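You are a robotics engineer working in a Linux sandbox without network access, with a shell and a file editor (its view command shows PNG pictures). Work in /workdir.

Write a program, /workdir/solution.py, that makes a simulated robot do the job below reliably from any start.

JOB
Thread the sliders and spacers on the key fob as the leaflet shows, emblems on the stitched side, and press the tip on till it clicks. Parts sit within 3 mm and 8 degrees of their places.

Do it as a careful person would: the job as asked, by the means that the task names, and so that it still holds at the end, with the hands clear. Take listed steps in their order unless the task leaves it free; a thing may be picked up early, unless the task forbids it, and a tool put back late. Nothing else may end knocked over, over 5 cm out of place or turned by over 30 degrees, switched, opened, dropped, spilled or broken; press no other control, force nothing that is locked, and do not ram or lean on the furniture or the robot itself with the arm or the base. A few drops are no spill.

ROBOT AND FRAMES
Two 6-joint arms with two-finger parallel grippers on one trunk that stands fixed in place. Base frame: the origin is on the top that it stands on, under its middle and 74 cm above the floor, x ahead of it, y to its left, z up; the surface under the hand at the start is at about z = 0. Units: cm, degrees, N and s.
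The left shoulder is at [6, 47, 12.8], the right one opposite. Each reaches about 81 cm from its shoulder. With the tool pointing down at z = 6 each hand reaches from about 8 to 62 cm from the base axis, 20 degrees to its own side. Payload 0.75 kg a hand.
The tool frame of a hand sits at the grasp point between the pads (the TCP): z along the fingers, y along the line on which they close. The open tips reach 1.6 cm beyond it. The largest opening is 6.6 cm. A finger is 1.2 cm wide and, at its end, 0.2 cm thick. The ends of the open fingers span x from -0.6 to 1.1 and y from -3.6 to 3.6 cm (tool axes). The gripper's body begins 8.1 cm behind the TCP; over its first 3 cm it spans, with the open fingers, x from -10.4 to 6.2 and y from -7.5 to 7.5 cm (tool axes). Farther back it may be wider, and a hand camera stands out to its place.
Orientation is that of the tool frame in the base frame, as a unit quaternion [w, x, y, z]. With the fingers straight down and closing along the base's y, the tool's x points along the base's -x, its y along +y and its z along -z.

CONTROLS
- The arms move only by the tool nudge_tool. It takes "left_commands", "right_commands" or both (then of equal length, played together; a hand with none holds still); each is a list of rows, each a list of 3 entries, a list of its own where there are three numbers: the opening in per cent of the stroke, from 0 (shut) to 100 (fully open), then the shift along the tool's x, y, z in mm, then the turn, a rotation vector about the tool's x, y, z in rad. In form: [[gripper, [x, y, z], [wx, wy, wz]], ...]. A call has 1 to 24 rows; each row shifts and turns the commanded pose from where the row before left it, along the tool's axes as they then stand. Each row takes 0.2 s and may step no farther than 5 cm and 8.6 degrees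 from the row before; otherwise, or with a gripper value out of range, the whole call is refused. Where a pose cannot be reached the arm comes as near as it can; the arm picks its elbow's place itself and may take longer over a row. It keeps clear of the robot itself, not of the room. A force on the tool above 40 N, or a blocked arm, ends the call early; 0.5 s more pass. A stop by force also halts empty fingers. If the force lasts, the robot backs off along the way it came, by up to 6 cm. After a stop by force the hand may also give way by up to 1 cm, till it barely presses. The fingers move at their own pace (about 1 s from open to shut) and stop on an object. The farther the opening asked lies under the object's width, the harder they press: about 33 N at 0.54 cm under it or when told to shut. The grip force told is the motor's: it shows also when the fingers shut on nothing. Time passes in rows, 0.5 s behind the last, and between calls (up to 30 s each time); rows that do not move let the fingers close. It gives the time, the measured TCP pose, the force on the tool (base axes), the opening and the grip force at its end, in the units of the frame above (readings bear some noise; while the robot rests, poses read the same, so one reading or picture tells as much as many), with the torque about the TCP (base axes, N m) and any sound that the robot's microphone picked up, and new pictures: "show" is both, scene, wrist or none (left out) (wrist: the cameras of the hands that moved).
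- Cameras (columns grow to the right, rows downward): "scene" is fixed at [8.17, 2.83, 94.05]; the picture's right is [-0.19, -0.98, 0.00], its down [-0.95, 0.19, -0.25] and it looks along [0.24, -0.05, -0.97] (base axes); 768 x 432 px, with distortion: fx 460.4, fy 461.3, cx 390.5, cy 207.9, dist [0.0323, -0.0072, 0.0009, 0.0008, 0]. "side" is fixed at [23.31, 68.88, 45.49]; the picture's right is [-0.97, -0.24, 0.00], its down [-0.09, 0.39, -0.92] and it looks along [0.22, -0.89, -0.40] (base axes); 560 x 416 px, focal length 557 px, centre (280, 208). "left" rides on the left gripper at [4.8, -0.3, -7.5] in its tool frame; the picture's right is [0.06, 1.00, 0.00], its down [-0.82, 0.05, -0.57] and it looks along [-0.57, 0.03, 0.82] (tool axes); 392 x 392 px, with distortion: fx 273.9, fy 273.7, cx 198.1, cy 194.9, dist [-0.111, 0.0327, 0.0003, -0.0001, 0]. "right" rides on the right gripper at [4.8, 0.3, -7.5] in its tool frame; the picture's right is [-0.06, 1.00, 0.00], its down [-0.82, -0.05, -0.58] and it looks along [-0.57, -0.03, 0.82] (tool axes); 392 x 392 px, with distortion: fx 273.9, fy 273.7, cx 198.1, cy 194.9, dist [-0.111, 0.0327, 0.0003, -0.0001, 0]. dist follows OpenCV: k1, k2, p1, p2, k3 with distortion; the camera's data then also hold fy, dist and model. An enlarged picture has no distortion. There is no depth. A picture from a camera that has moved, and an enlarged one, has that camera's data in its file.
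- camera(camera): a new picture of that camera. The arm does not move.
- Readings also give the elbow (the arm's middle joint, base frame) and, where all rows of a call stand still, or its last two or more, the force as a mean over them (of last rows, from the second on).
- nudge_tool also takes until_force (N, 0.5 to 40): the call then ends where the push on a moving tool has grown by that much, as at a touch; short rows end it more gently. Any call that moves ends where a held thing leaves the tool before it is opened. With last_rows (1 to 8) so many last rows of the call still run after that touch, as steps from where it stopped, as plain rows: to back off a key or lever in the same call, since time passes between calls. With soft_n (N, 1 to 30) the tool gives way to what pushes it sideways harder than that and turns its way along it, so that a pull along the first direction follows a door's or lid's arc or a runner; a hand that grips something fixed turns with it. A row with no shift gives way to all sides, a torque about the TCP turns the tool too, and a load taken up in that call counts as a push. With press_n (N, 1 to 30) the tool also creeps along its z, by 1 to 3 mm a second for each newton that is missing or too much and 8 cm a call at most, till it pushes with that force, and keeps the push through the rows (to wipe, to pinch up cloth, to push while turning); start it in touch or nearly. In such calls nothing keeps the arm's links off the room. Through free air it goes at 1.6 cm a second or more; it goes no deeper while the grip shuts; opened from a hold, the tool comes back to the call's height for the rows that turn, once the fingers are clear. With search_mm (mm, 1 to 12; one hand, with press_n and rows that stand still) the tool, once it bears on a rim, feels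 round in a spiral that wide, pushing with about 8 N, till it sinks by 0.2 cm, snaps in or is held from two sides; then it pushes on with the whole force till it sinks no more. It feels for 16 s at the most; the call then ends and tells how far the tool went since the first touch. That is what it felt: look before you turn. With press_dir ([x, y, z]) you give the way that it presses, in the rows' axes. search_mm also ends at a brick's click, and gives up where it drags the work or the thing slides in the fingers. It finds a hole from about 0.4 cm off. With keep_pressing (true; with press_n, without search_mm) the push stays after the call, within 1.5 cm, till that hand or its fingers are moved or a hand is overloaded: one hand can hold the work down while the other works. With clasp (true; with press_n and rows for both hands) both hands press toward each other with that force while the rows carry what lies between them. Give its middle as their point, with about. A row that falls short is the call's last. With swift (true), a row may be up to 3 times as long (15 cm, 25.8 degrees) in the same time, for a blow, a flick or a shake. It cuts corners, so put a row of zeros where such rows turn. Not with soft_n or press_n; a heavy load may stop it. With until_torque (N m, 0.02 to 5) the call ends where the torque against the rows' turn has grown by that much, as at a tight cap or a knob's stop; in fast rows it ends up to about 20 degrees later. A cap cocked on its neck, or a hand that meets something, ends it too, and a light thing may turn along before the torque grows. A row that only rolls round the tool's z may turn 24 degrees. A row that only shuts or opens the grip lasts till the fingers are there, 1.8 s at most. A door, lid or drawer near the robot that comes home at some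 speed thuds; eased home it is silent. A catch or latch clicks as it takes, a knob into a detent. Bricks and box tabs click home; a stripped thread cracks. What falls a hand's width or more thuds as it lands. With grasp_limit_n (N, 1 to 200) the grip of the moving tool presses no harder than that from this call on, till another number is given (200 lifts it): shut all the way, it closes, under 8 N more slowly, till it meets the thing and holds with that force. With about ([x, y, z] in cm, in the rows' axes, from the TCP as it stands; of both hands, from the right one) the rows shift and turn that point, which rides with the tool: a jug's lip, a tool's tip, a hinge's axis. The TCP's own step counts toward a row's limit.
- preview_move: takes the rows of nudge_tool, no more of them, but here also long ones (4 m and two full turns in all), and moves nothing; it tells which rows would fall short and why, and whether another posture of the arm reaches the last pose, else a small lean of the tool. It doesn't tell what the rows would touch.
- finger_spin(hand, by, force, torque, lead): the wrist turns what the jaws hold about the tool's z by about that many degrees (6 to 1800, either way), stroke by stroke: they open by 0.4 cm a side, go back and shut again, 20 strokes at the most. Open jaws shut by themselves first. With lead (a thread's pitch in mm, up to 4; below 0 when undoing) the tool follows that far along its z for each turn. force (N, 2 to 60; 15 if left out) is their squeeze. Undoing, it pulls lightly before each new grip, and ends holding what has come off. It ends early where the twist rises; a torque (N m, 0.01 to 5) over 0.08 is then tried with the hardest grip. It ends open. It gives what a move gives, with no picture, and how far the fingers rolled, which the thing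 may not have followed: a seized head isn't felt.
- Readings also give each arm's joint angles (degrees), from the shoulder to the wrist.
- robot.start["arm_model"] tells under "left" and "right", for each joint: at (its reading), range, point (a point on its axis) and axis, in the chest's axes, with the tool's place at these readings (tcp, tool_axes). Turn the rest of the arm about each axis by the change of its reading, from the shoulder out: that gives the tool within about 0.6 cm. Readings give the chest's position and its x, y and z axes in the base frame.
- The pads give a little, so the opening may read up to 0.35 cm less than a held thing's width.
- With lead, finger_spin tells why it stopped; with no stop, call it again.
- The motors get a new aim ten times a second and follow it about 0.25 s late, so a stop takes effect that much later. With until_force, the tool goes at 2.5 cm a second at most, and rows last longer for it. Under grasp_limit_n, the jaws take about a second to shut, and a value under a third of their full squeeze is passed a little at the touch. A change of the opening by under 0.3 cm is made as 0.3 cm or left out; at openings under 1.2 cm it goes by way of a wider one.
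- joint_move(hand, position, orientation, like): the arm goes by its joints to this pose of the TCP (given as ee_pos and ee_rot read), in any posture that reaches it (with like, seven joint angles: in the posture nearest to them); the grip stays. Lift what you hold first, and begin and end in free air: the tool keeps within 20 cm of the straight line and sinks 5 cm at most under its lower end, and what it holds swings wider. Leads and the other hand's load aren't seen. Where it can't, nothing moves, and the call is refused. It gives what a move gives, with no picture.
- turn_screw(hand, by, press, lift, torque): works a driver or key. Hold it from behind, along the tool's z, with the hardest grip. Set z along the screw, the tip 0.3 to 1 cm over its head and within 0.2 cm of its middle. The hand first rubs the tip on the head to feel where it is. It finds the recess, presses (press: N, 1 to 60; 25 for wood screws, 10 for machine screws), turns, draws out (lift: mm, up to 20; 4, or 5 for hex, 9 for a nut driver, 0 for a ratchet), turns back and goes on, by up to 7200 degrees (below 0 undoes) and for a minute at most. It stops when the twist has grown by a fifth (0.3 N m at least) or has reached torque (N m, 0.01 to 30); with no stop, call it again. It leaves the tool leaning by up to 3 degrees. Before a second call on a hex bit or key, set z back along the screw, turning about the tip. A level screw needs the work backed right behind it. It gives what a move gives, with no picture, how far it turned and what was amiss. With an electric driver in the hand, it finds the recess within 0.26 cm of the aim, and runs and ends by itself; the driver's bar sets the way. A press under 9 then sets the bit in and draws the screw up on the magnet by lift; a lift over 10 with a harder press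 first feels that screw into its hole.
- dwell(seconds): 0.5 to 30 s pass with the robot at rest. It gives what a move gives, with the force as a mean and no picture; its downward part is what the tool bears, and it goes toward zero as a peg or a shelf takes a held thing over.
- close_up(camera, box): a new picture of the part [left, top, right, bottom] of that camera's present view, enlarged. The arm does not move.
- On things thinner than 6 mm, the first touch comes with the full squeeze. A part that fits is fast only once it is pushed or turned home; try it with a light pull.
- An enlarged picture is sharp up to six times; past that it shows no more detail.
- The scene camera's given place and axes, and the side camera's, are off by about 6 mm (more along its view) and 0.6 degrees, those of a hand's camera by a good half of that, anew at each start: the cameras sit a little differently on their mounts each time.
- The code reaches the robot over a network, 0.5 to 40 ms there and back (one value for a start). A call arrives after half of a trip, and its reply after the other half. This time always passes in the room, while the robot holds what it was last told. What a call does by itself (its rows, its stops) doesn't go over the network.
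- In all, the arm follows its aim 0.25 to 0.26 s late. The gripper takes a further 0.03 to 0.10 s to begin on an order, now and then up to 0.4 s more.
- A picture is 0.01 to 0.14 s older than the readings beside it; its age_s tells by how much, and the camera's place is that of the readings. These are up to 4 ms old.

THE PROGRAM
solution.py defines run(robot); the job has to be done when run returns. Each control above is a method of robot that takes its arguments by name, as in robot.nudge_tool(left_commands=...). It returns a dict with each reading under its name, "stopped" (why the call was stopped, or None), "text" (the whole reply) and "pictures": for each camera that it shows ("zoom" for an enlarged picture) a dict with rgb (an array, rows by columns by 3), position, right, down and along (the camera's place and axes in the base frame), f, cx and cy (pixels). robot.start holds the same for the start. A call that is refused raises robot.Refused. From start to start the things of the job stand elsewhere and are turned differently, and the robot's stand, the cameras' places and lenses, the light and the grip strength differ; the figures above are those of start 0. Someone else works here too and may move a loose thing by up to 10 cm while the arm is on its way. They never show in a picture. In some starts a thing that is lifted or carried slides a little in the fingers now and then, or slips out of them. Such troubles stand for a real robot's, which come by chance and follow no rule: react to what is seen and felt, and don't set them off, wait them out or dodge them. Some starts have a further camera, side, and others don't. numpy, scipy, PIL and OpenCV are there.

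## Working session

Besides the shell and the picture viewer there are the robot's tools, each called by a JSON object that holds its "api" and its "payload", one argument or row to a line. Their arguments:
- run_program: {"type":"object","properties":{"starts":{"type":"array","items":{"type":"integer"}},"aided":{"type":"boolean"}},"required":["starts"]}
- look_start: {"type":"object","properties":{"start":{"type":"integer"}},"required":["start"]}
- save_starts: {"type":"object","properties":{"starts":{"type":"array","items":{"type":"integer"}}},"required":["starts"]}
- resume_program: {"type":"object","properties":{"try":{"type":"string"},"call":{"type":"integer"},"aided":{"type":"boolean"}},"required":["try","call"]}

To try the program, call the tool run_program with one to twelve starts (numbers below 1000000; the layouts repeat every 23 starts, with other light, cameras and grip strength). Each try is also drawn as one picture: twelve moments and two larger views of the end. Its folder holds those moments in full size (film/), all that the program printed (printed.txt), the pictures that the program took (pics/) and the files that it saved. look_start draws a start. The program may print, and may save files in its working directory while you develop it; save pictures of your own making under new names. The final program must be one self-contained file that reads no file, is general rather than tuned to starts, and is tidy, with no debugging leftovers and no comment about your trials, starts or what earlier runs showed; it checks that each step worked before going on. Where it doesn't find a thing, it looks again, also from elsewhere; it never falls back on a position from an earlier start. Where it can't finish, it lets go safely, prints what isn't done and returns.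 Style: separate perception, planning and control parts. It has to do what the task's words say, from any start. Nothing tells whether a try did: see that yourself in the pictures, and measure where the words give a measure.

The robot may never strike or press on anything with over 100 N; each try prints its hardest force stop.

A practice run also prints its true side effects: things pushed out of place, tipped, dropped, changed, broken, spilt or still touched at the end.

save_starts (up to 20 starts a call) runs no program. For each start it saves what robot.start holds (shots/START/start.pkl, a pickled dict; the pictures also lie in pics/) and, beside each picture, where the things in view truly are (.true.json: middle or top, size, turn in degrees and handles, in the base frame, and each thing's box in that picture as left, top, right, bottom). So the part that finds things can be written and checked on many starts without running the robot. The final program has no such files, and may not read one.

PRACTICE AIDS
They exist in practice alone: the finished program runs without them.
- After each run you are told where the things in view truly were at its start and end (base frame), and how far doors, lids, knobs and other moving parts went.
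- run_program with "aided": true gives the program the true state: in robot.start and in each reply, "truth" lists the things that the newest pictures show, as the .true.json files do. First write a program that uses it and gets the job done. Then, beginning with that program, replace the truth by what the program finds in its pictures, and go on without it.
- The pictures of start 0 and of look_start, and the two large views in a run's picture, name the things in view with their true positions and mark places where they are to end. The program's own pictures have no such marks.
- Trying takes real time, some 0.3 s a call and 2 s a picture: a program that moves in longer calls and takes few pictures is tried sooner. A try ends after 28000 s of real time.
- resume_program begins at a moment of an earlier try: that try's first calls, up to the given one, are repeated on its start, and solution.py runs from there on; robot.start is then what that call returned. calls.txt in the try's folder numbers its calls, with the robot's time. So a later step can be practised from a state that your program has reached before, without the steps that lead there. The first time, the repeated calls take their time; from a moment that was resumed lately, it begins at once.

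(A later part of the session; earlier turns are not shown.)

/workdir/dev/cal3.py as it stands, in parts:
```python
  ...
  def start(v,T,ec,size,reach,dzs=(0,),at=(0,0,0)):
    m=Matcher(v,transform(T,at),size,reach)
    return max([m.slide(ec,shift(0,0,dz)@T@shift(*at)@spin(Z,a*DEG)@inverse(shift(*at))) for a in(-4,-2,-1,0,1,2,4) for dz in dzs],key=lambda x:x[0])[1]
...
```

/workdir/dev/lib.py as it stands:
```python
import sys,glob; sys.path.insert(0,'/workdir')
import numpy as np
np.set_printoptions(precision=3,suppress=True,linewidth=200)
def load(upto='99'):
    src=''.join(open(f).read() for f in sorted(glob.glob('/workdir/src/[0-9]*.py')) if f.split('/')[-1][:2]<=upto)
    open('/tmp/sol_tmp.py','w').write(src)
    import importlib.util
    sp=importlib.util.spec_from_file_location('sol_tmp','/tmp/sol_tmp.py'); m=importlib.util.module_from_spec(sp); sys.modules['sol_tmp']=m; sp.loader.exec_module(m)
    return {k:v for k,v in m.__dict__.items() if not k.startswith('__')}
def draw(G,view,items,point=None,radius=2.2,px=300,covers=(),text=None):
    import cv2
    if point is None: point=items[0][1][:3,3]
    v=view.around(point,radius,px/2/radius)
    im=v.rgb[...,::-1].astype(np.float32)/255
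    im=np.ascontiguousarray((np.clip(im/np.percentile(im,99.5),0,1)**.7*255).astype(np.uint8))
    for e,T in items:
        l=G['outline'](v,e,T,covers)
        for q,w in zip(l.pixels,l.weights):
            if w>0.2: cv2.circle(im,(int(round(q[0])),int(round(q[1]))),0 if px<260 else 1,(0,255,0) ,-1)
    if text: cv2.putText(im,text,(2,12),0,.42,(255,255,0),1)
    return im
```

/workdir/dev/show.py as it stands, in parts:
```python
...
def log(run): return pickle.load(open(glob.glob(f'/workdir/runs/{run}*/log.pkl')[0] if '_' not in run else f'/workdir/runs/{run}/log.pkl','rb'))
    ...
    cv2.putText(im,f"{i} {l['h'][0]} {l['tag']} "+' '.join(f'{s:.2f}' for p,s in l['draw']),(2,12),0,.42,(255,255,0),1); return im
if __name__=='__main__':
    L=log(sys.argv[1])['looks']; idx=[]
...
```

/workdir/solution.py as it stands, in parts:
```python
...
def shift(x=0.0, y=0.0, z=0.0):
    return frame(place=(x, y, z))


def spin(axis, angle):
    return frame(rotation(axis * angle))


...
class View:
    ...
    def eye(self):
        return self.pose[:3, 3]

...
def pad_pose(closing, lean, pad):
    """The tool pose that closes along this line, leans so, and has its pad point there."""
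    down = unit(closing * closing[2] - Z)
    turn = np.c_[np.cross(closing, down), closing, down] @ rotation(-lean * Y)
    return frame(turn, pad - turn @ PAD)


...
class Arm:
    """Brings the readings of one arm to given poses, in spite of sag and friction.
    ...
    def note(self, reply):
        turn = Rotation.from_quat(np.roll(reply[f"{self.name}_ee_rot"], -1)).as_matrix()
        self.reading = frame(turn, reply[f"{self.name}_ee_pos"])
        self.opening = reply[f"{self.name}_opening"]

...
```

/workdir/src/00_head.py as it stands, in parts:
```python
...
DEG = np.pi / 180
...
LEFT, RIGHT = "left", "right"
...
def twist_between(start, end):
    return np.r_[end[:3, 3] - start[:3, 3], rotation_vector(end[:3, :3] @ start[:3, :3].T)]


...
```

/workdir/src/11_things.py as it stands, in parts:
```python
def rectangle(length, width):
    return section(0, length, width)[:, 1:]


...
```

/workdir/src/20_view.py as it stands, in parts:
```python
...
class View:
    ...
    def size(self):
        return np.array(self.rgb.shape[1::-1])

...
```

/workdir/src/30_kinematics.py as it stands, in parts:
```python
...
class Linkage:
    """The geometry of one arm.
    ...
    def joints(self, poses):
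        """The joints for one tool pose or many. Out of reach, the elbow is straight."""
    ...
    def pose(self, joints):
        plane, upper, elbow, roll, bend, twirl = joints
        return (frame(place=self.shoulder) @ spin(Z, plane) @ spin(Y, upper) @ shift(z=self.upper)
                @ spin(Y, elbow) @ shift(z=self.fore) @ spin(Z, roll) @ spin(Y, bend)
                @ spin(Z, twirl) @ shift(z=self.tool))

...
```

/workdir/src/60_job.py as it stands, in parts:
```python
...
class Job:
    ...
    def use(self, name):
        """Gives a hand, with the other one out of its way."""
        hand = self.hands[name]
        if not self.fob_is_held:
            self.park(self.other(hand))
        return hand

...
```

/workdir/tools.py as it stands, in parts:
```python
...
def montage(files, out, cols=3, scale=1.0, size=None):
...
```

View /workdir/v/a.png

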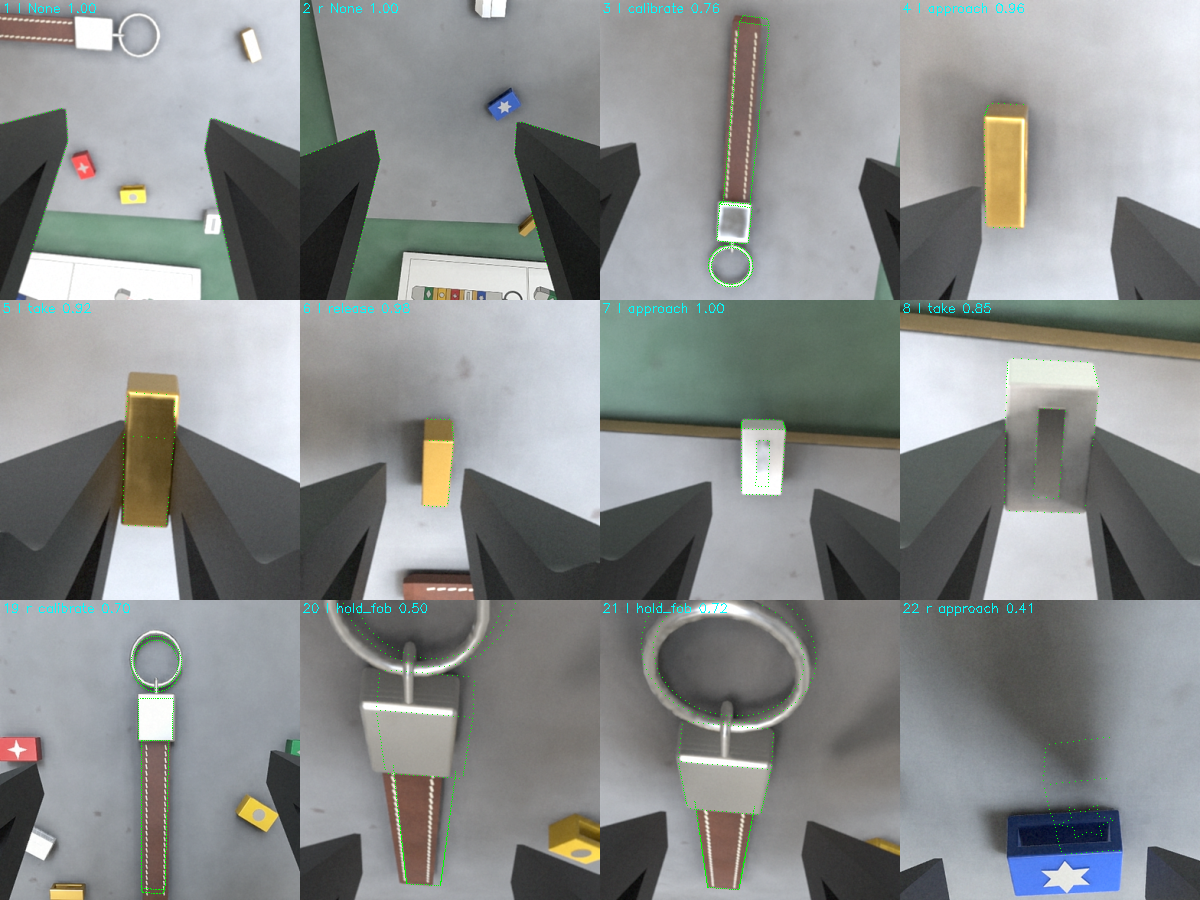

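```bash
cd /workdir && cat > dev/arm1.py <<'E'
from show import *
import matplotlib; matplotlib.use('Agg'); import matplotlib.pyplot as plt
np.set_printoptions(precision=2,suppress=True,linewidth=200)
D=180/np.pi
M=[m for r in sys.argv[1:] for m in log(r)['moves']]
fig,ax=plt.subplots(2,3,figsize=(13,8))
for j,a in enumerate(ax.ravel()):
    for m in M:
        if len(m['path'])==1:
            want=(m['path'][-1]-m['q0'])[j]*D; got=(m['q1']-m['q0'])[j]*D; cmd=(m['a1']-m['a0'])[j]*D
            if abs(want)<.8: a.plot(want,got,'r.' if abs(cmd-want)>.12 else 'b.',ms=4)
    a.plot([-.8,.8],[-.8,.8],'k',lw=.5); a.set_ylim(-.8,.8); a.grid(); a.set_title(f'joint {j}')
plt.tight_layout(); plt.savefig('v/a.png',dpi=90)
for m in M[12:40]:
    print(m['h'][0],len(m['path']),'want',(m['path'][-1]-m['q0'])*D,'cmd',(m['a1']-m['a0'])*D,'got',(m['q1']-m['q0'])*D)
E
python3 -c "import matplotlib" 2>&1; python3 dev/arm1.py 009_start1 009_start7
```

```text
Traceback (most recent call last):
  File "<string>", line 1, in <module>
    import matplotlib
ModuleNotFoundError: No module named 'matplotlib'Traceback (most recent call last):
  File "/workdir/dev/arm1.py", line 2, in <module>
    import matplotlib; matplotlib.use('Agg'); import matplotlib.pyplot as plt
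    ^^^^^^^^^^^^^^^^^
ModuleNotFoundError: No module named 'matplotlib'
```

```bash
cd /workdir && cat >> dev/show.py <<'E'
def scatter(series,xr,yr,size=(420,380),title='',diag=False):
    im=np.full((size[1],size[0],3),255,np.uint8)
    f=lambda x,y:(int((x-xr[0])/(xr[1]-xr[0])*size[0]),int((yr[1]-y)/(yr[1]-yr[0])*size[1]))
    def tick(r): s=10**np.floor(np.log10((r[1]-r[0])/4)); s*=(1 if (r[1]-r[0])/s<12 else 2 if (r[1]-r[0])/s<24 else 5); return np.arange(np.ceil(r[0]/s),r[1]/s)*s
    for x in tick(xr): cv2.line(im,f(x,yr[0]),f(x,yr[1]),(150,)*3 if abs(x)<1e-9 else (230,)*3); cv2.putText(im,f'{x:.3g}',(f(x,0)[0],size[1]-3),0,.33,(0,0,0))
    for y in tick(yr): cv2.line(im,f(xr[0],y),f(xr[1],y),(150,)*3 if abs(y)<1e-9 else (230,)*3); cv2.putText(im,f'{y:.3g}',(2,f(0,y)[1]),0,.33,(0,0,0))
    if diag: cv2.line(im,f(xr[0],xr[0]),f(xr[1],xr[1]),(150,)*3)
    for pts,c in series:
        for x,y in pts: cv2.circle(im,f(np.clip(x,*xr),np.clip(y,*yr)),2,c,-1)
    cv2.putText(im,title,(30,14),0,.45,(0,0,0)); cv2.rectangle(im,(0,0),size,(0,0,0)); return im
E
python3 - <<'E'
s=open('/workdir/dev/show.py').read()
i=s.index("if __name__"); j=s.index("def scatter")
open('/workdir/dev/show.py','w').write(s[:i]+s[j:]+s[i:j])
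E
cat > dev/arm1.py <<'E'
from show import *
np.set_printoptions(precision=2,suppress=True,linewidth=200)
D=180/np.pi
M=[m for r in sys.argv[1:] for m in log(r)['moves']]
ims=[]
for j in range(6):
    A,B=[],[]
    for m in M:
        if len(m['path'])==1:
            want=(m['path'][-1]-m['q0'])[j]*D; got=(m['q1']-m['q0'])[j]*D; cmd=(m['a1']-m['a0'])[j]*D
            if abs(want)<.8: (A if abs(cmd-want)>.12 else B).append((want,got))
    ims.append(scatter([(A,(0,0,255)),(B,(255,0,0))],(-.8,.8),(-.8,.8),title=f'joint {j}',diag=True))
montage(ims,'v/a.png',3)
for m in M[12:34]:
    print(m['h'][0],len(m['path']),'want',(m['path'][-1]-m['q0'])*D,'cmd',(m['a1']-m['a0'])*D,'got',(m['q1']-m['q0'])*D)
E
python3 dev/arm1.py 009_start1 009_start7
```

```text
l 1 want [ 0.    0.   -0.24  0.27  0.13  0.  ] cmd [-0.   -0.   -1.08  0.27  0.6   0.  ] got [-0.15 -0.02 -0.15  0.21  0.05 -0.26]
l 2 want [ 0.25  1.28  1.33 -0.14 -2.98  0.44] cmd [ 0.73  1.28  2.34 -0.32 -3.54  0.82] got [ 0.35  1.2   1.44  0.06 -3.2   0.23]
l 1 want [ 0.    0.    0.   -0.42  0.    0.44] cmd [ 0.    0.    0.   -0.42 -0.    0.44] got [ 0.03  0.08 -0.   -0.03  0.09  0.63]
l 1 want [ 0.    0.    0.   -0.47  0.    0.  ] cmd [ 0.   -0.    0.   -0.47  0.    0.  ] got [-0.01 -0.01  0.05 -0.71  0.08  0.27]
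l 1 want [ 0.    0.   -0.12  0.27  0.   -0.42] cmd [ 0.   -0.   -0.96  0.42 -0.   -0.74] got [ 0.22  0.05 -0.51 -0.07 -0.06 -0.47]
l 1 want [-0.29  0.    0.3   0.49  0.18  0.  ] cmd [-0.69 -0.    1.07  0.49  0.65  0.  ] got [-0.52  0.09  0.42  0.56  0.25 -0.21]
l 5 want [-0.   -3.38 -2.61  0.02  5.99 -0.05] cmd [-0.   -4.83 -3.66  0.02  5.99 -0.05] got [-0.16 -3.56 -2.97  0.1   6.21 -0.26]
l 1 want [ 0.   -0.43 -0.44  0.    0.87 -0.  ] cmd [ 0.   -0.43 -0.44  0.    0.87 -0.  ] got [ 0.   -0.25 -0.64 -0.05  0.89  0.11]
l 8 want [-29.26  27.15 -43.3   17.41  10.3   -3.53] cmd [-29.26  28.6  -43.3   17.41  10.3   -3.13] got [-29.46  27.61 -43.89  17.85  10.57  -3.65]
l 3 want [ 0.2   0.82  3.05 -0.12 -3.83 -1.03] cmd [ 0.69  0.82  4.09 -0.3  -4.41 -1.43] got [ 0.63  0.49  3.72 -0.06 -4.2  -0.84]
l 1 want [-0.43  0.    0.    0.   -0.31  0.  ] cmd [-0.83 -0.    0.   -0.   -0.31  0.  ] got [-0.6   0.22  0.11  0.03 -0.3  -0.35]
l 2 want [ 0.17  0.8   0.13  0.07 -0.85 -0.35] cmd [ 0.65  0.8   0.13  0.24 -0.85 -0.35] got [ 0.44  0.56  0.29 -0.02 -0.75 -0.14]
l 1 want [ 0.    0.    0.16 -0.59 -0.52  0.  ] cmd [-0.   -0.    0.16 -0.73 -0.52  0.  ] got [ 0.02 -0.04  0.09 -0.02 -0.15 -0.12]
l 1 want [ 0.    0.    0.   -0.71 -0.27  0.46] cmd [ 0.    0.    0.   -0.71 -0.27  0.78] got [ 0.25  0.   -0.09 -0.81 -0.14  1.06]
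l 1 want [-0.52  0.    0.34  0.94 -0.35 -1.22] cmd [-0.92 -0.    0.34  1.08 -0.35 -1.54] got [-0.18 -0.04  0.14  0.55 -0.49 -0.55]
l 1 want [ 0.    0.    0.   -0.6   0.28  0.  ] cmd [ 0.   -0.    0.   -0.74  0.75  0.  ] got [ 0.   -0.08  0.15 -0.03 -0.22 -1.31]
l 3 want [-0.35  0.72 -0.07  0.47  0.22  0.48] cmd [-0.35  0.72 -1.11  0.65  0.22  0.88] got [-0.21  0.3  -0.54  0.28  0.53  0.98]
l 5 want [-0.   -1.97 -3.26 -0.5   4.99  1.64] cmd [-0.   -3.42 -3.26 -0.68  4.99  1.64] got [-0.62 -1.26 -3.23 -1.31  5.18  1.58]
l 2 want [ 0.   -0.66 -1.6  -0.16  2.18  0.62] cmd [ 0.48 -0.66 -1.6  -0.16  2.18  0.62] got [ 0.41 -0.79 -1.21 -0.09  1.8   0.32]
l 30 want [ 41.74  -5.06   7.83 -15.64   1.55 222.3 ] cmd [ 41.75  -3.61   7.83 -15.64   1.55 222.3 ] got [ 42.07  -5.12   7.52 -16.21   1.64 222.61]
l 2 want [-0.33  0.41  1.05  0.56 -1.19 -0.3 ] cmd [-0.81  0.41  2.06  0.73 -1.74 -0.69] got [-0.68  0.27  1.35  0.29 -1.43 -0.17]
l 3 want [-0.19  1.78  0.52  0.66 -1.76 -2.03] cmd [-0.19  1.78  0.52  0.66 -1.76 -2.03] got [ 0.07  1.94  0.42  0.77 -1.58 -1.62]
```

View /workdir/v/a.png

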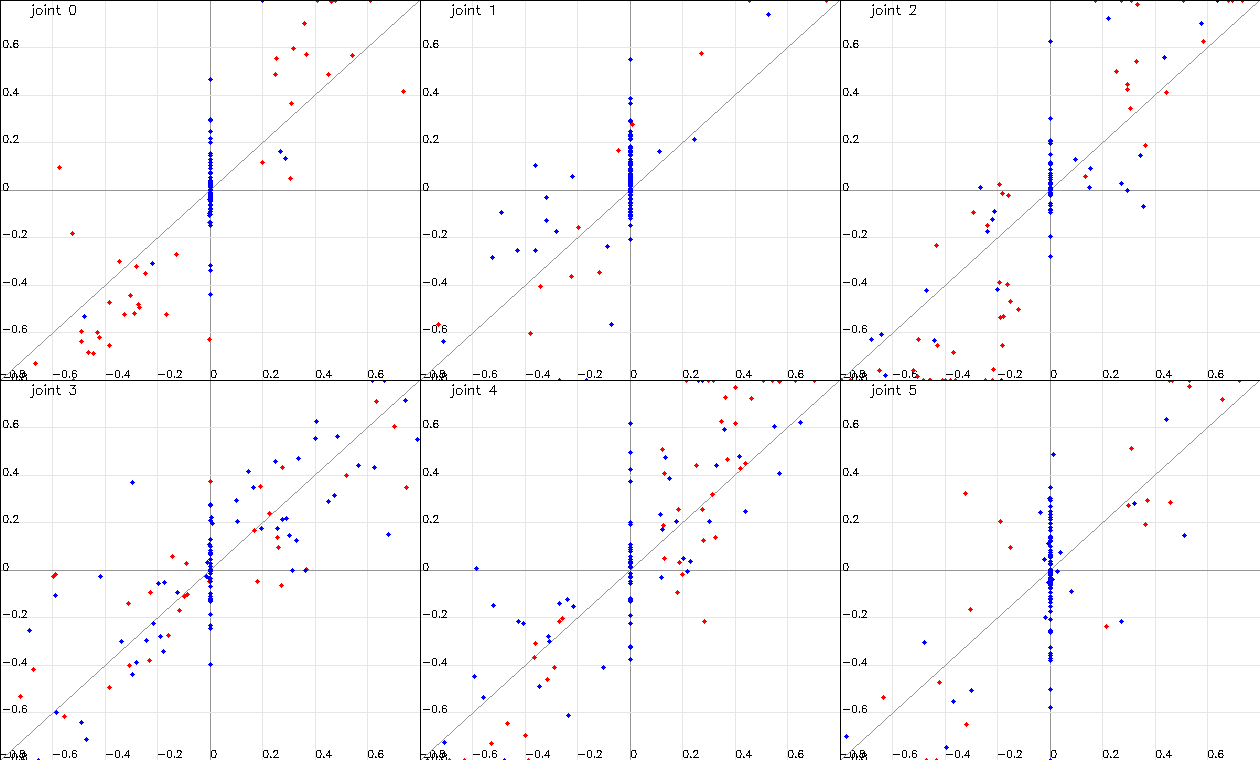

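```bash
cd /workdir && cat > dev/arm2.py <<'E'
from lib import *
G=load('30'); globals().update(G)
import pickle,kin
st=pickle.load(open('shots/0/start.pkl','rb')); Lk={h:Linkage(st,h) for h in (LEFT,RIGHT)}
np.set_printoptions(precision=2)
for run in sys.argv[1:]:
    L=pickle.load(open(f'runs/{run}/log.pkl','rb')); prev=None; n=0
    print(run,len(L))
    for t,c,r in L:
        if 'cam' in r or 'right_ee_pos' not in r: continue
        h='right'; q=Lk[h].joints(kin.pose(r,h))/DEG; a=Lk[h].joints(c[h])/DEG; j=np.array(r[h+'_joint angles'])[[0,1,3,4,5,6]]
        if prev is not None and np.abs(a-prev[1]).max()<1.5 and n<32: n+=1; print(str(t)[:12],'cmd',a-prev[1],'ik',q-prev[0],'rep',j-prev[2])
        prev=q,a,j
E
python3 dev/arm2.py 004_start1; ls runs/002_start0 runs/004_start1
```

```text
004_start1 104
zero cmd [0. 0. 0. 0. 0. 0.] ik [-0.02 -0.03  0.04 -0.   -0.01 -0.02] rep [0. 0. 0. 0. 0. 0.]
zero cmd [0. 0. 0. 0. 0. 0.] ik [ 0.01 -0.01  0.02  0.   -0.    0.01] rep [ 0.  -0.1  0.   0.  -0.1  0. ]
park cmd [0. 0. 0. 0. 0. 0.] ik [0. 0. 0. 0. 0. 0.] rep [0. 0. 0. 0. 0. 0.]
zero cmd [0. 0. 0. 0. 0. 0.] ik [ 0.05  0.07 -0.07 -0.12  0.03  0.  ] rep [ 0.   0.1  0.   0.  -0.1  0. ]
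zero cmd [0. 0. 0. 0. 0. 0.] ik [ 0.    0.04 -0.07  0.    0.02  0.  ] rep [ 0.   0.  -0.1  0.   0.   0. ]
zero cmd [0. 0. 0. 0. 0. 0.] ik [-0.    0.02 -0.05 -0.    0.03 -0.  ] rep [0. 0. 0. 0. 0. 0.]
ax0 cmd [-0.11  0.1  -0.16  0.    0.06 -0.11] ik [ 0.    0.08  0.01 -0.   -0.09  0.  ] rep [0.  0.1 0.  0.  0.  0. ]
ax0 cmd [-0.11  0.1  -0.16 -0.    0.06 -0.11] ik [-0.04 -0.02 -0.05  0.09 -0.07 -0.07] rep [ 0.   0.1 -0.1  0.   0.   0. ]
ax0 cmd [-0.11  0.1  -0.16 -0.    0.06 -0.11] ik [-0.16  0.17 -0.25 -0.12  0.11 -0.04] rep [-0.2  0.  -0.2  0.   0.  -0.2]
ax0 cmd [-0.11  0.1  -0.16  0.    0.06 -0.11] ik [-0.    0.02 -0.05  0.    0.03 -0.  ] rep [0.  0.1 0.  0.  0.  0. ]
ax0 cmd [-0.11  0.1  -0.16  0.    0.06 -0.11] ik [-0.    0.13 -0.06  0.03  0.05 -0.01] rep [0.  0.1 0.  0.  0.  0. ]
ax0 cmd [-0.11  0.1  -0.16 -0.    0.06 -0.11] ik [-0.05  0.17 -0.25 -0.03 -0.03 -0.05] rep [-0.1  0.2 -0.3  0.   0.  -0.1]
ax0 cmd [-0.11  0.1  -0.16 -0.    0.06 -0.11] ik [-0.1   0.03 -0.05 -0.    0.02 -0.1 ] rep [-0.1  0.  -0.1  0.   0.   0. ]
ax0 cmd [-0.1   0.1  -0.16  0.    0.06 -0.1 ] ik [-0.11  0.15 -0.17  0.09 -0.12 -0.13] rep [-0.1  0.2 -0.2  0.   0.  -0.1]
ax0 cmd [ 0.1  -0.1   0.16 -0.   -0.06  0.1 ] ik [-0.    0.03 -0.04  0.    0.02 -0.  ] rep [0. 0. 0. 0. 0. 0.]
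ax0 cmd [ 0.11 -0.1   0.16  0.   -0.06  0.11] ik [-0.01  0.01 -0.02  0.    0.01 -0.01] rep [0. 0. 0. 0. 0. 0.]
ax0 cmd [ 0.11 -0.1   0.16  0.   -0.06  0.11] ik [ 0.01 -0.01  0.02 -0.   -0.01  0.01] rep [0. 0. 0. 0. 0. 0.]
ax0 cmd [ 0.11 -0.1   0.16 -0.   -0.06  0.11] ik [ 0.    0.01  0.01  0.   -0.02  0.  ] rep [0. 0. 0. 0. 0. 0.]
ax0 cmd [ 0.11 -0.1   0.16 -0.   -0.06  0.11] ik [ 0.08  0.03 -0.02 -0.09  0.12  0.11] rep [0.1 0.  0.1 0.  0.  0.1]
ax0 cmd [ 0.11 -0.1   0.16  0.   -0.06  0.11] ik [ 0.12 -0.07  0.18  0.09 -0.24  0.1 ] rep [ 0.1  0.   0.   0.  -0.1  0.1]
ax0 cmd [ 0.11 -0.1   0.16  0.   -0.06  0.11] ik [ 0.09  0.09 -0.12 -0.09  0.17  0.12] rep [0.1 0.  0.  0.  0.  0.1]
ax0 cmd [ 0.11 -0.1   0.16 -0.   -0.06  0.11] ik [ 0.1  -0.02  0.49  0.08 -0.14  0.07] rep [ 0.1  0.   0.5  0.  -0.1  0.1]
ax0 cmd [ 0.11 -0.1   0.16  0.   -0.06  0.11] ik [ 0.01 -0.05  0.26  0.03 -0.1  -0.  ] rep [0.1 0.  0.2 0.  0.  0.1]
ax0 cmd [ 0.11 -0.1   0.16  0.   -0.06  0.11] ik [ 0.18 -0.01  0.04  0.   -0.03  0.18] rep [0.1 0.  0.  0.  0.  0.1]
ax0 cmd [ 0.11 -0.1   0.16  0.   -0.06  0.11] ik [ 0.05  0.02  0.08 -0.09  0.05  0.08] rep [0.  0.  0.1 0.  0.  0. ]
ax0 cmd [ 0.11 -0.1   0.15 -0.   -0.06  0.11] ik [ 0.17  0.01  0.1   0.   -0.11  0.17] rep [ 0.2 -0.1  0.2  0.  -0.2  0.2]
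ax0 cmd [ 0.11 -0.1   0.15  0.   -0.06  0.11] ik [ 0.09 -0.09  0.45  0.06 -0.14  0.08] rep [0.1 0.  0.3 0.  0.  0.1]
ax0 cmd [ 0.11 -0.1   0.15 -0.   -0.06  0.11] ik [ 0.   -0.03  0.03  0.    0.    0.  ] rep [0.  0.  0.1 0.  0.  0. ]
ax0 cmd [ 0.11 -0.1   0.15  0.   -0.06  0.11] ik [ 0.29 -0.16  0.21 -0.02 -0.17  0.3 ] rep [ 0.3 -0.1  0.   0.  -0.1  0.3]
ax0 cmd [ 0.11 -0.1   0.15  0.   -0.06  0.11] ik [0.15 0.07 0.11 0.06 0.04 0.14] rep [ 0.2  0.   0.3  0.  -0.1  0.1]
ax0 cmd [-0.11  0.1  -0.15 -0.    0.06 -0.11] ik [ 0.07 -0.17  0.13 -0.14 -0.04  0.11] rep [ 0.  -0.2  0.2  0.  -0.1  0. ]
ax0 cmd [-0.11  0.1  -0.15 -0.    0.06 -0.11] ik [-0.04 -0.11  0.16  0.09 -0.18 -0.07] rep [0. 0. 0. 0. 0. 0.]
runs/002_start0:
calls.txt
film
film.png
pics
printed.txt
solution.py

runs/004_start1:
calls.txt
film
film.png
log.pkl
pics
printed.txt
solution.py
```

```bash
cd /workdir && cat > dev/e5.py <<'E'


import pickle
def run(robot):
    A = {h: Arm(robot, h) for h in (LEFT, RIGHT)}; log = []
    def call(tag, aims, still=0):
        rows = {h: [r for a in aims[h] for r in A[h].rows(a)] for h in aims}
        n = max(map(len, rows.values())) + still
        for h in rows: rows[h] += [[100, [0, 0, 0], [0, 0, 0]]] * (n - len(rows[h]))
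        r = robot.nudge_tool(**{h + '_commands': rows[h] for h in rows})
        for h in A: A[h].note(r)
        log.append((tag, r['time'], {h: (A[h].linkage.joints(A[h].aim), A[h].joints, np.array(r[h + '_joint angles'])[[0, 1, 3, 4, 5, 6]], A[h].reading, r[h + '_force'], r[h + '_moment']) for h in A}))
    T = {RIGHT: pad_pose(-X, 28 * DEG, np.array([32, -12, 8.])), LEFT: pad_pose(X, 28 * DEG, np.array([32, 14, 8.]))}
    call('go', {h: [T[h]] for h in A}); call('zero', {h: [A[h].aim] for h in A})
    q = {h: A[h].linkage.joints(A[h].aim) for h in A}
    for j in range(6):
        for sign, n in ((1, 8), (-1, 12 if j in (1, 2) else 9)):
            for i in range(n):
                for h, s in ((RIGHT, .2), (LEFT, .45)): q[h] = q[h] + np.eye(6)[j] * sign * s * DEG
                call(f'j{j}', {h: [A[h].linkage.pose(q[h])] for h in A})
        call('zero', {h: [A[h].aim] for h in A}, 3)
    pickle.dump(log, open('log.pkl', 'wb'))
E
cat src/[0-5]*.py dev/e5.py > solution.py; head -20 runs/009_start1/calls.txt | cut -c1-300
```

```text
1 1.2 s nudge_tool
2 1.2 s close_up
3 2.7 s nudge_tool
4 2.7 s close_up
5 6.1 s nudge_tool
6 7.2 s nudge_tool
7 10.2 s nudge_tool
8 11.3 s nudge_tool
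9 11.4 s close_up
10 11.6 s close_up
11 11.7 s close_up
12 11.7 s close_up
13 11.8 s close_up
14 11.8 s close_up
15 11.9 s close_up
16 11.9 s close_up
17 11.9 s close_up
18 12.0 s close_up
19 12.0 s close_up
20 29.7 s nudge_tool
```

{"api": "run_program", "payload": {
  "starts": [1],
  "aided": true
}}

```text
start 1: the program ran to its end; ended at 95 s after 116 calls; force stops 0; side effects: none; picture: runs/010_start1/film.png
truly, at the start (base frame, cm): slider key fob middle [32.7, 3.7, 2.0], turned 90.0 degrees; blue slider middle [36.8, -13.2, 2.0], turned 38.0 degrees; brass spacer middle [49.3, -9.5, 2.0], turned 56.0 degrees; white slider middle [49.3, 19.1, 2.0], turned -88.0 degrees; brass spacer middle [42.8, -8.2, 2.0], turned -105.0 degrees; red slider middle [43.9, 6.5, 2.0], turned -70.0 degrees; brass spacer middle [32.8, 19.3, 2.0], turned 120.0 degrees; yellow slider middle [46.7, 11.1, 2.0], turned 7.0 degrees; brass spacer middle [45.3, 1.9, 2.0], turned -99.0 degrees; green slider middle [26.8, 27.6, 2.0], turned -36.0 degrees; silver strap tip middle [29.2, -14.9, 2.0], turned -90.0 degrees; key fob board middle [35.7, 2.2, 0.7], turned -90.0 degrees; key fob leaflet middle [65.8, -2.3, 13.3], turned -93.0 degrees
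truly, at the end (base frame, cm): slider key fob middle [32.7, 3.7, 2.0], turned 90.0 degrees; blue slider middle [36.8, -13.2, 2.0], turned 38.0 degrees; brass spacer middle [49.3, -9.5, 2.0], turned 56.0 degrees; white slider middle [49.3, 19.1, 2.0], turned -88.0 degrees; brass spacer middle [42.8, -8.2, 2.0], turned -105.0 degrees; red slider middle [43.9, 6.5, 2.0], turned -70.0 degrees; brass spacer middle [32.8, 19.3, 2.0], turned 120.0 degrees; yellow slider middle [46.7, 11.1, 2.0], turned 7.0 degrees; brass spacer middle [45.3, 1.9, 2.0], turned -99.0 degrees; green slider middle [26.8, 27.6, 2.0], turned -36.0 degrees; silver strap tip middle [29.2, -14.9, 2.0], turned -90.0 degrees; key fob board middle [35.7, 2.2, 0.7], turned -90.0 degrees; key fob leaflet middle [65.8, -2.3, 13.3], turned -93.0 degrees; yellow duster middle [31.2, 55.9, 2.3], its own corners [[42.1, 58.5, 0.2], [32.7, 56.9, 0.1], [23.5, 46.8, 0.1], [33.2, 58.8, 6.2]], 20% lying open
```

```bash
cd /workdir && cat > dev/arm3.py <<'E'
from show import *
np.set_printoptions(precision=2,suppress=True,linewidth=200)
D=180/np.pi; L=log('010_start1'); ims=[]
for h in ('right','left'):
  print(h,L[1][2][h][1]*D)
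  for j in range(6):
    idx=[i for i,l in enumerate(L) if l[0]==f'j{j}']; idx=[idx[0]-1]+idx+[idx[-1]+1]
    A=np.array([L[i][2][h][0] for i in idx])*D; Q=np.array([L[i][2][h][1] for i in idx])*D; R=np.array([L[i][2][h][2] for i in idx])
    A-=A[0];Q-=Q[0];R-=R[0]
    if h=='left' and j==0: R[:,0]*=-1
    print(j,'ik ',Q[1:,j]); 
    if j>2: print('  rep',R[1:,j])
    print('  others max step',np.abs(np.diff(Q,axis=0)).max(0),np.abs(np.diff(R,axis=0)).max(0))
E
python3 dev/arm3.py
```

```text
right [ 44.07  18.41  99.89  28.77  44.64 -64.02]
0 ik  [ 0.04  0.04  0.1   0.3   0.68  0.92  1.16  1.28  1.32  1.3   0.94  0.72  0.63  0.4   0.16 -0.1  -0.31 -0.32]
  others max step [0.38 0.09 0.28 0.28 0.39 0.56] [0.4 0.1 0.2 0.2 0.2 0.5]
1 ik  [0.02 0.18 0.44 0.76 1.1  1.18 1.34 1.43 1.44 1.44 1.43 1.49 1.41 1.38 1.38 1.36 0.99 0.85 0.71 0.35 0.28]
  others max step [0.07 0.37 0.18 0.45 0.41 0.7 ] [0.1 0.4 0.1 0.4 0.3 0.7]
2 ik  [-0.01  0.05  0.12  0.2   0.34  0.56  1.    1.12  1.2   1.19  1.25  1.13  0.87  0.73  0.54  0.67  0.17  0.07 -0.04 -0.21 -0.21]
  others max step [0.06 0.11 0.49 0.31 0.4  0.54] [0.1 0.1 0.4 0.2 0.3 0.6]
3 ik  [ 0.12  0.66  0.39  0.96  1.06  1.27  1.26  1.33  1.33  1.31  1.3   0.73  0.67  0.56  0.55 -0.03 -0.   -0.02]
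  rep [ 0.   0.3  0.3  0.7  1.1  1.1  1.1  1.3  1.2  1.2  1.2  0.6  0.5  0.5  0.5 -0.2 -0.2 -0.2]
  others max step [0.1  0.07 0.19 0.59 0.18 0.49] [0.1 0.1 0.1 0.7 0.1 0.5]
4 ik  [ 0.02  0.46  0.47  0.53  0.53  0.72  1.08  1.07  1.13  1.12  0.94  0.94  0.64  0.53  0.55  0.22 -0.05  0.08]
  rep [0.  0.4 0.4 0.6 0.6 0.6 0.9 0.9 1.  1.  0.7 0.7 0.6 0.5 0.5 0.1 0.1 0. ]
  others max step [0.09 0.08 0.15 0.29 0.45 0.42] [0.  0.1 0.1 0.1 0.4 0.4]
5 ik  [ 0.    0.54  0.54  0.54  1.16  1.16  0.94  1.21  1.22  1.22  1.21  0.54  0.55  0.57  0.41 -0.44 -0.33 -0.33]
  rep [ 0.   0.4  0.4  0.4  1.   1.   0.8  1.1  1.1  1.1  1.1  0.5  0.5  0.5  0.3 -0.5 -0.5 -0.5]
  others max step [0.05 0.07 0.17 0.52 0.45 0.85] [0.1 0.  0.  0.5 0.4 0.8]
left [-41.58  16.19 102.8  -29.59  45.09  66.72]
0 ik  [ 0.3   0.81  1.24  1.57  2.14  2.41  3.09  3.44  3.31  2.74  2.17  1.68  1.39  0.72  0.31 -0.2  -0.61 -0.61]
  others max step [0.68 0.17 0.17 0.39 0.44 0.34] [0.7 0.1 0.1 0.5 0.3 0.6]
1 ik  [ 0.06  0.35  0.78  1.37  1.79  2.36  2.97  3.2   3.24  3.2   3.18  3.01  2.34  1.82  1.5   1.13  0.72  0.29 -0.17 -0.67 -0.68]
  others max step [0.21 0.68 0.09 0.43 0.38 0.39] [0.3 0.8 0.2 0.4 0.3 0.3]
2 ik  [ 0.31  0.66  1.21  1.51  1.97  2.59  2.71  3.36  3.34  3.34  2.73  2.36  1.77  1.46  0.86  0.24 -0.08 -0.54 -0.98 -1.5  -1.6 ]
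  others max step [0.32 0.29 0.65 0.57 0.37 0.77] [0.3 0.2 0.6 0.5 0.3 0.7]
3 ik  [ 0.52  0.98  1.26  1.54  1.58  2.45  2.82  3.49  3.52  3.06  2.39  2.19  1.72  1.05  1.18  0.1  -0.   -0.15]
  rep [-0.5 -1.1 -1.2 -1.5 -1.6 -2.5 -2.8 -3.4 -3.4 -3.1 -2.5 -2.2 -1.7 -1.1 -1.1 -0.2  0.   0. ]
  others max step [0.13 0.09 0.18 1.07 0.36 0.66] [0.1 0.1 0.1 0.9 0.2 0.5]
4 ik  [ 0.32  0.75  0.9   1.19  1.99  2.38  3.05  3.46  3.18  2.89  2.15  1.67  1.49  0.52  0.41  0.27 -0.13 -0.1 ]
  rep [ 0.5  0.8  1.   1.3  2.   2.4  3.   3.4  3.1  2.9  2.2  1.6  1.6  0.5  0.4  0.3 -0.1 -0.1]
  others max step [0.07 0.1  0.13 0.42 0.97 0.4 ] [0.1 0.1 0.1 0.4 1.1 0.4]
5 ik  [ 0.54  0.71  1.9   2.12  2.05  3.28  3.18  3.46  3.46  2.94  2.85  2.08  1.49  1.45  1.05  0.64 -0.16 -0.36]
  rep [-0.4 -0.5 -1.9 -1.9 -2.  -3.1 -3.1 -3.3 -3.3 -2.9 -2.9 -1.9 -1.4 -1.3 -0.9 -0.6  0.3  0.3]
  others max step [0.09 0.1  0.15 0.5  0.69 1.23] [0.1 0.  0.1 0.4 0.6 1.4]
```

```bash
cd /workdir && cat > dev/arm4.py <<'E'
from show import *
from lib import load
G=load('30'); globals().update(G)
np.set_printoptions(precision=2,suppress=True,linewidth=200)
D=180/np.pi; L=log('010_start1')
st=pickle.load(open('shots/0/start.pkl','rb')); Lk={h:Linkage(st,h) for h in (LEFT,RIGHT)}
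h='right'
for j in (5,0):
    idx=[i for i,l in enumerate(L) if l[0]==f'j{j}']; idx=idx+[idx[-1]+1]
    for i in idx:
        a,q,r,T,F,M=L[i][2][h]; A=Lk[h].pose(a); e=twist_between(A,T)
        print(L[i][0],'dq',(q-a)*D,'tool',e[:3]@A[:3,:3],e[3:]@A[:3,:3]*D,'F',F)
E
python3 dev/arm4.py
```

```text
j5 dq [ 0.    0.15  0.07  0.07  0.32 -0.21] tool [0.15 0.17 0.17] [-0.45  0.25 -0.09] F [-2.0, -1.7, -1.2]
j5 dq [-0.    0.13  0.06 -0.02 -0.14  0.13] tool [0.08 0.01 0.16] [0.01 0.08 0.18] F [1.2, 0.5, 0.1]
j5 dq [-0.    0.13  0.06 -0.02 -0.14 -0.07] tool [0.08 0.01 0.16] [ 0.01  0.08 -0.02] F [0.6, -0.3, -2.0]
j5 dq [-0.    0.13  0.06 -0.02 -0.14 -0.27] tool [0.08 0.01 0.16] [ 0.01  0.08 -0.22] F [0.1, 0.3, -2.8]
j5 dq [ 0.01  0.12  0.04 -0.17 -0.12  0.15] tool [0.1  0.   0.15] [0.05 0.17 0.07] F [2.1, 0.7, -1.4]
j5 dq [ 0.01  0.12  0.04 -0.17 -0.12 -0.05] tool [0.1  0.   0.15] [ 0.05  0.17 -0.13] F [2.9, 1.7, -0.2]
j5 dq [ 0.06  0.11  0.1   0.35 -0.2  -0.47] tool [-0.02  0.08  0.16] [-0.09 -0.17 -0.2 ] F [2.8, 3.0, -1.4]
j5 dq [ 0.06  0.13  0.04  0.09 -0.11 -0.4 ] tool [0.03 0.06 0.16] [-0.07  0.01 -0.33] F [4.4, 2.8, -1.0]
j5 dq [ 0.07  0.12  0.06  0.09 -0.12 -0.19] tool [0.03 0.07 0.16] [-0.07  0.01 -0.13] F [3.9, 2.9, -0.5]
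j5 dq [ 0.08  0.08  0.11  0.1  -0.14  0.01] tool [0.04 0.09 0.16] [-0.07  0.01  0.07] F [0.5, 1.3, -2.7]
j5 dq [0.03 0.11 0.04 0.14 0.17 0.2 ] tool [0.06 0.13 0.14] [-0.3   0.09  0.33] F [0.9, 1.8, -3.0]
j5 dq [ 0.02  0.1   0.03  0.15  0.19 -0.27] tool [0.06 0.13 0.13] [-0.31  0.08 -0.14] F [0.2, 2.3, -2.7]
j5 dq [ 0.02  0.09  0.02  0.14  0.2  -0.06] tool [0.05 0.13 0.12] [-0.31  0.08  0.06] F [1.2, 1.4, -2.7]
j5 dq [0.02 0.09 0.01 0.13 0.22 0.16] tool [0.05 0.13 0.11] [-0.31  0.08  0.26] F [-0.4, 0.6, -2.2]
j5 dq [ 0.06  0.05  0.04  0.1  -0.01  0.2 ] tool [0.01 0.09 0.11] [-0.11  0.    0.25] F [3.7, 3.5, 1.1]
j5 dq [ 0.02  0.01  0.17  0.38 -0.16 -0.45] tool [0.   0.1  0.12] [-0.1  -0.18 -0.14] F [1.5, 2.5, -0.4]
j5 dq [ 0.03  0.08  0.    0.21  0.16 -0.14] tool [0.01 0.12 0.11] [-0.27 -0.01  0.02] F [0.5, 1.4, -3.3]
zero dq [ 0.04  0.11 -0.01  0.22  0.14 -0.14] tool [0.   0.12 0.13] [-0.27 -0.01  0.02] F [0.7, 1.5, -2.3]
j0 dq [-0.09 -0.56  0.1  -0.05 -0.27 -0.09] tool [-0.14 -0.09 -0.29] [ 0.59 -0.41 -0.2 ] F [2.0, -0.1, 3.9]
j0 dq [-0.29 -0.53  0.09  0.14 -0.21 -0.37] tool [-0.08 -0.18 -0.32] [ 0.56 -0.48 -0.16] F [1.5, -0.1, 4.8]
j0 dq [-0.43 -0.55  0.19  0.42 -0.32 -0.78] tool [-0.06 -0.23 -0.34] [ 0.6  -0.66 -0.22] F [0.5, 0.8, 2.5]
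j0 dq [-0.43 -0.55  0.13  0.49 -0.15 -0.9 ] tool [-0.08 -0.2  -0.35] [ 0.46 -0.66 -0.32] F [0.0, -1.1, 2.5]
j0 dq [-0.25 -0.49  0.16  0.43 -0.18 -0.34] tool [-0.1  -0.09 -0.27] [ 0.36 -0.58  0.07] F [0.1, -1.0, 2.4]
j0 dq [-0.2  -0.4   0.12  0.22 -0.16 -0.38] tool [-0.06 -0.09 -0.21] [ 0.35 -0.4  -0.14] F [-2.7, -2.9, 1.2]
j0 dq [-0.17 -0.38  0.08  0.3  -0.06 -0.42] tool [-0.1  -0.04 -0.2 ] [ 0.23 -0.42 -0.16] F [0.3, -0.1, 0.5]
j0 dq [-0.25 -0.41  0.15  0.27 -0.12 -0.39] tool [-0.03 -0.08 -0.21] [ 0.31 -0.4  -0.06] F [1.0, 0.2, 1.8]
j0 dq [-0.01 -0.41  0.18  0.27 -0.16 -0.37] tool [-0.12  0.06 -0.16] [ 0.21 -0.4  -0.24] F [-0.2, -0.1, 2.0]
j0 dq [ 0.17 -0.4   0.18  0.23 -0.06 -0.34] tool [-0.16  0.2  -0.11] [ 0.04 -0.33 -0.4 ] F [-2.6, -1.0, 0.3]
j0 dq [ 0.01 -0.42  0.17  0.24  0.22 -0.55] tool [-0.07  0.18 -0.16] [-0.12 -0.23 -0.47] F [-3.4, -2.7, -1.0]
j0 dq [-0.   -0.42  0.2   0.15  0.19 -0.47] tool [-0.04  0.16 -0.15] [-0.07 -0.17 -0.43] F [-3.6, -2.0, 0.5]
j0 dq [ 0.11 -0.38  0.17  0.39  0.14 -0.73] tool [-0.14  0.23 -0.11] [-0.17 -0.33 -0.61] F [1.0, 1.1, 2.4]
j0 dq [ 0.07 -0.39  0.24  0.36  0.03 -0.82] tool [-0.1   0.2  -0.11] [-0.07 -0.33 -0.67] F [-3.2, -1.6, 0.1]
j0 dq [ 0.04 -0.39  0.2   0.32  0.18 -0.64] tool [-0.07  0.21 -0.12] [-0.16 -0.25 -0.51] F [-0.3, 0.1, 2.1]
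j0 dq [-0.03 -0.36  0.21  0.44  0.12 -0.84] tool [-0.07  0.17 -0.11] [-0.14 -0.33 -0.55] F [-1.3, -0.3, 1.3]
j0 dq [-0.04 -0.36  0.2   0.42  0.29 -0.83] tool [-0.04  0.21 -0.12] [-0.27 -0.25 -0.55] F [-5.0, -3.0, -0.3]
zero dq [-0.05 -0.36  0.18  0.41  0.31 -0.83] tool [-0.04  0.2  -0.13] [-0.27 -0.25 -0.55] F [-5.0, -3.3, 0.0]
```

```bash
cd /workdir && python3 - <<'E'
s=open('dev/e5.py').read()
i=s.index("    q = {h:"); j=s.index("    pickle.dump")
s=s[:i]+'''    def both(tag, step, still=0): call(tag, {h: [A[h].aim @ step] for h in A}, still)
    for i in range(6): both('tiny', spin(Z, 1e-4))
    for i in range(6): both('tinyx', shift(1e-3))
    for i in range(8): both('rollAB', spin(Z, (-1) ** i * 2 * DEG))
    for i in range(8): both('yAB', shift(y=(-1) ** i * 1.0))
    both('y', shift(y=1.0))
    for i in range(14): both('y', shift(y=0.04))
    both('roll', spin(Z, 1 * DEG))
    for i in range(24): both('roll', spin(Z, 0.1 * DEG))
    pickle.dump(log, open('log.pkl', 'wb'))
'''
open('dev/e6.py','w').write(s)
E
cat src/[0-5]*.py dev/e6.py > solution.py
cat > dev/arm4.py <<'E'
from show import *
from lib import load
G=load('30'); globals().update(G)
np.set_printoptions(precision=2,suppress=True,linewidth=200)
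D=180/np.pi; L=log(sys.argv[1])
h='right'; T0=L[1][2][h][3]; R0=L[1][2][h][2]
for l in L[2:]:
    a,q,r,T,F,M=l[2][h]; e=twist_between(T0,T)
    print(l[0],'rep',r-R0,'tool',e[:3]@T0[:3,:3],e[3:]@T0[:3,:3]*D)
E
```

```text
(no output)
```

{"api": "run_program", "payload": {
  "starts": [1],
  "aided": true
}}

```text
start 1: the program ran to its end; ended at 55 s after 70 calls; force stops 0; side effects: none; picture: runs/011_start1/film.png
truly, at the start (base frame, cm): slider key fob middle [32.7, 3.7, 2.0], turned 90.0 degrees; blue slider middle [36.8, -13.2, 2.0], turned 38.0 degrees; brass spacer middle [49.3, -9.5, 2.0], turned 56.0 degrees; white slider middle [49.3, 19.1, 2.0], turned -88.0 degrees; brass spacer middle [42.8, -8.2, 2.0], turned -105.0 degrees; red slider middle [43.9, 6.5, 2.0], turned -70.0 degrees; brass spacer middle [32.8, 19.3, 2.0], turned 120.0 degrees; yellow slider middle [46.7, 11.1, 2.0], turned 7.0 degrees; brass spacer middle [45.3, 1.9, 2.0], turned -99.0 degrees; green slider middle [26.8, 27.6, 2.0], turned -36.0 degrees; silver strap tip middle [29.2, -14.9, 2.0], turned -90.0 degrees; key fob board middle [35.7, 2.2, 0.7], turned -90.0 degrees; key fob leaflet middle [65.8, -2.3, 13.3], turned -93.0 degrees
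truly, at the end (base frame, cm): slider key fob middle [32.7, 3.7, 2.0], turned 90.0 degrees; blue slider middle [36.8, -13.2, 2.0], turned 38.0 degrees; brass spacer middle [49.3, -9.5, 2.0], turned 56.0 degrees; white slider middle [49.3, 19.1, 2.0], turned -88.0 degrees; brass spacer middle [42.8, -8.2, 2.0], turned -105.0 degrees; red slider middle [43.9, 6.5, 2.0], turned -70.0 degrees; brass spacer middle [32.8, 19.3, 2.0], turned 120.0 degrees; yellow slider middle [46.7, 11.1, 2.0], turned 7.0 degrees; brass spacer middle [45.3, 1.9, 2.0], turned -99.0 degrees; green slider middle [26.8, 27.6, 2.0], turned -36.0 degrees; silver strap tip middle [29.2, -14.9, 2.0], turned -90.0 degrees; key fob board middle [35.7, 2.2, 0.7], turned -90.0 degrees; key fob leaflet middle [65.8, -2.3, 13.3], turned -93.0 degrees; yellow duster middle [31.2, 55.9, 2.3], its own corners [[42.1, 58.5, 0.2], [32.7, 56.9, 0.1], [23.5, 46.8, 0.1], [33.2, 58.8, 6.2]], 20% lying open
```

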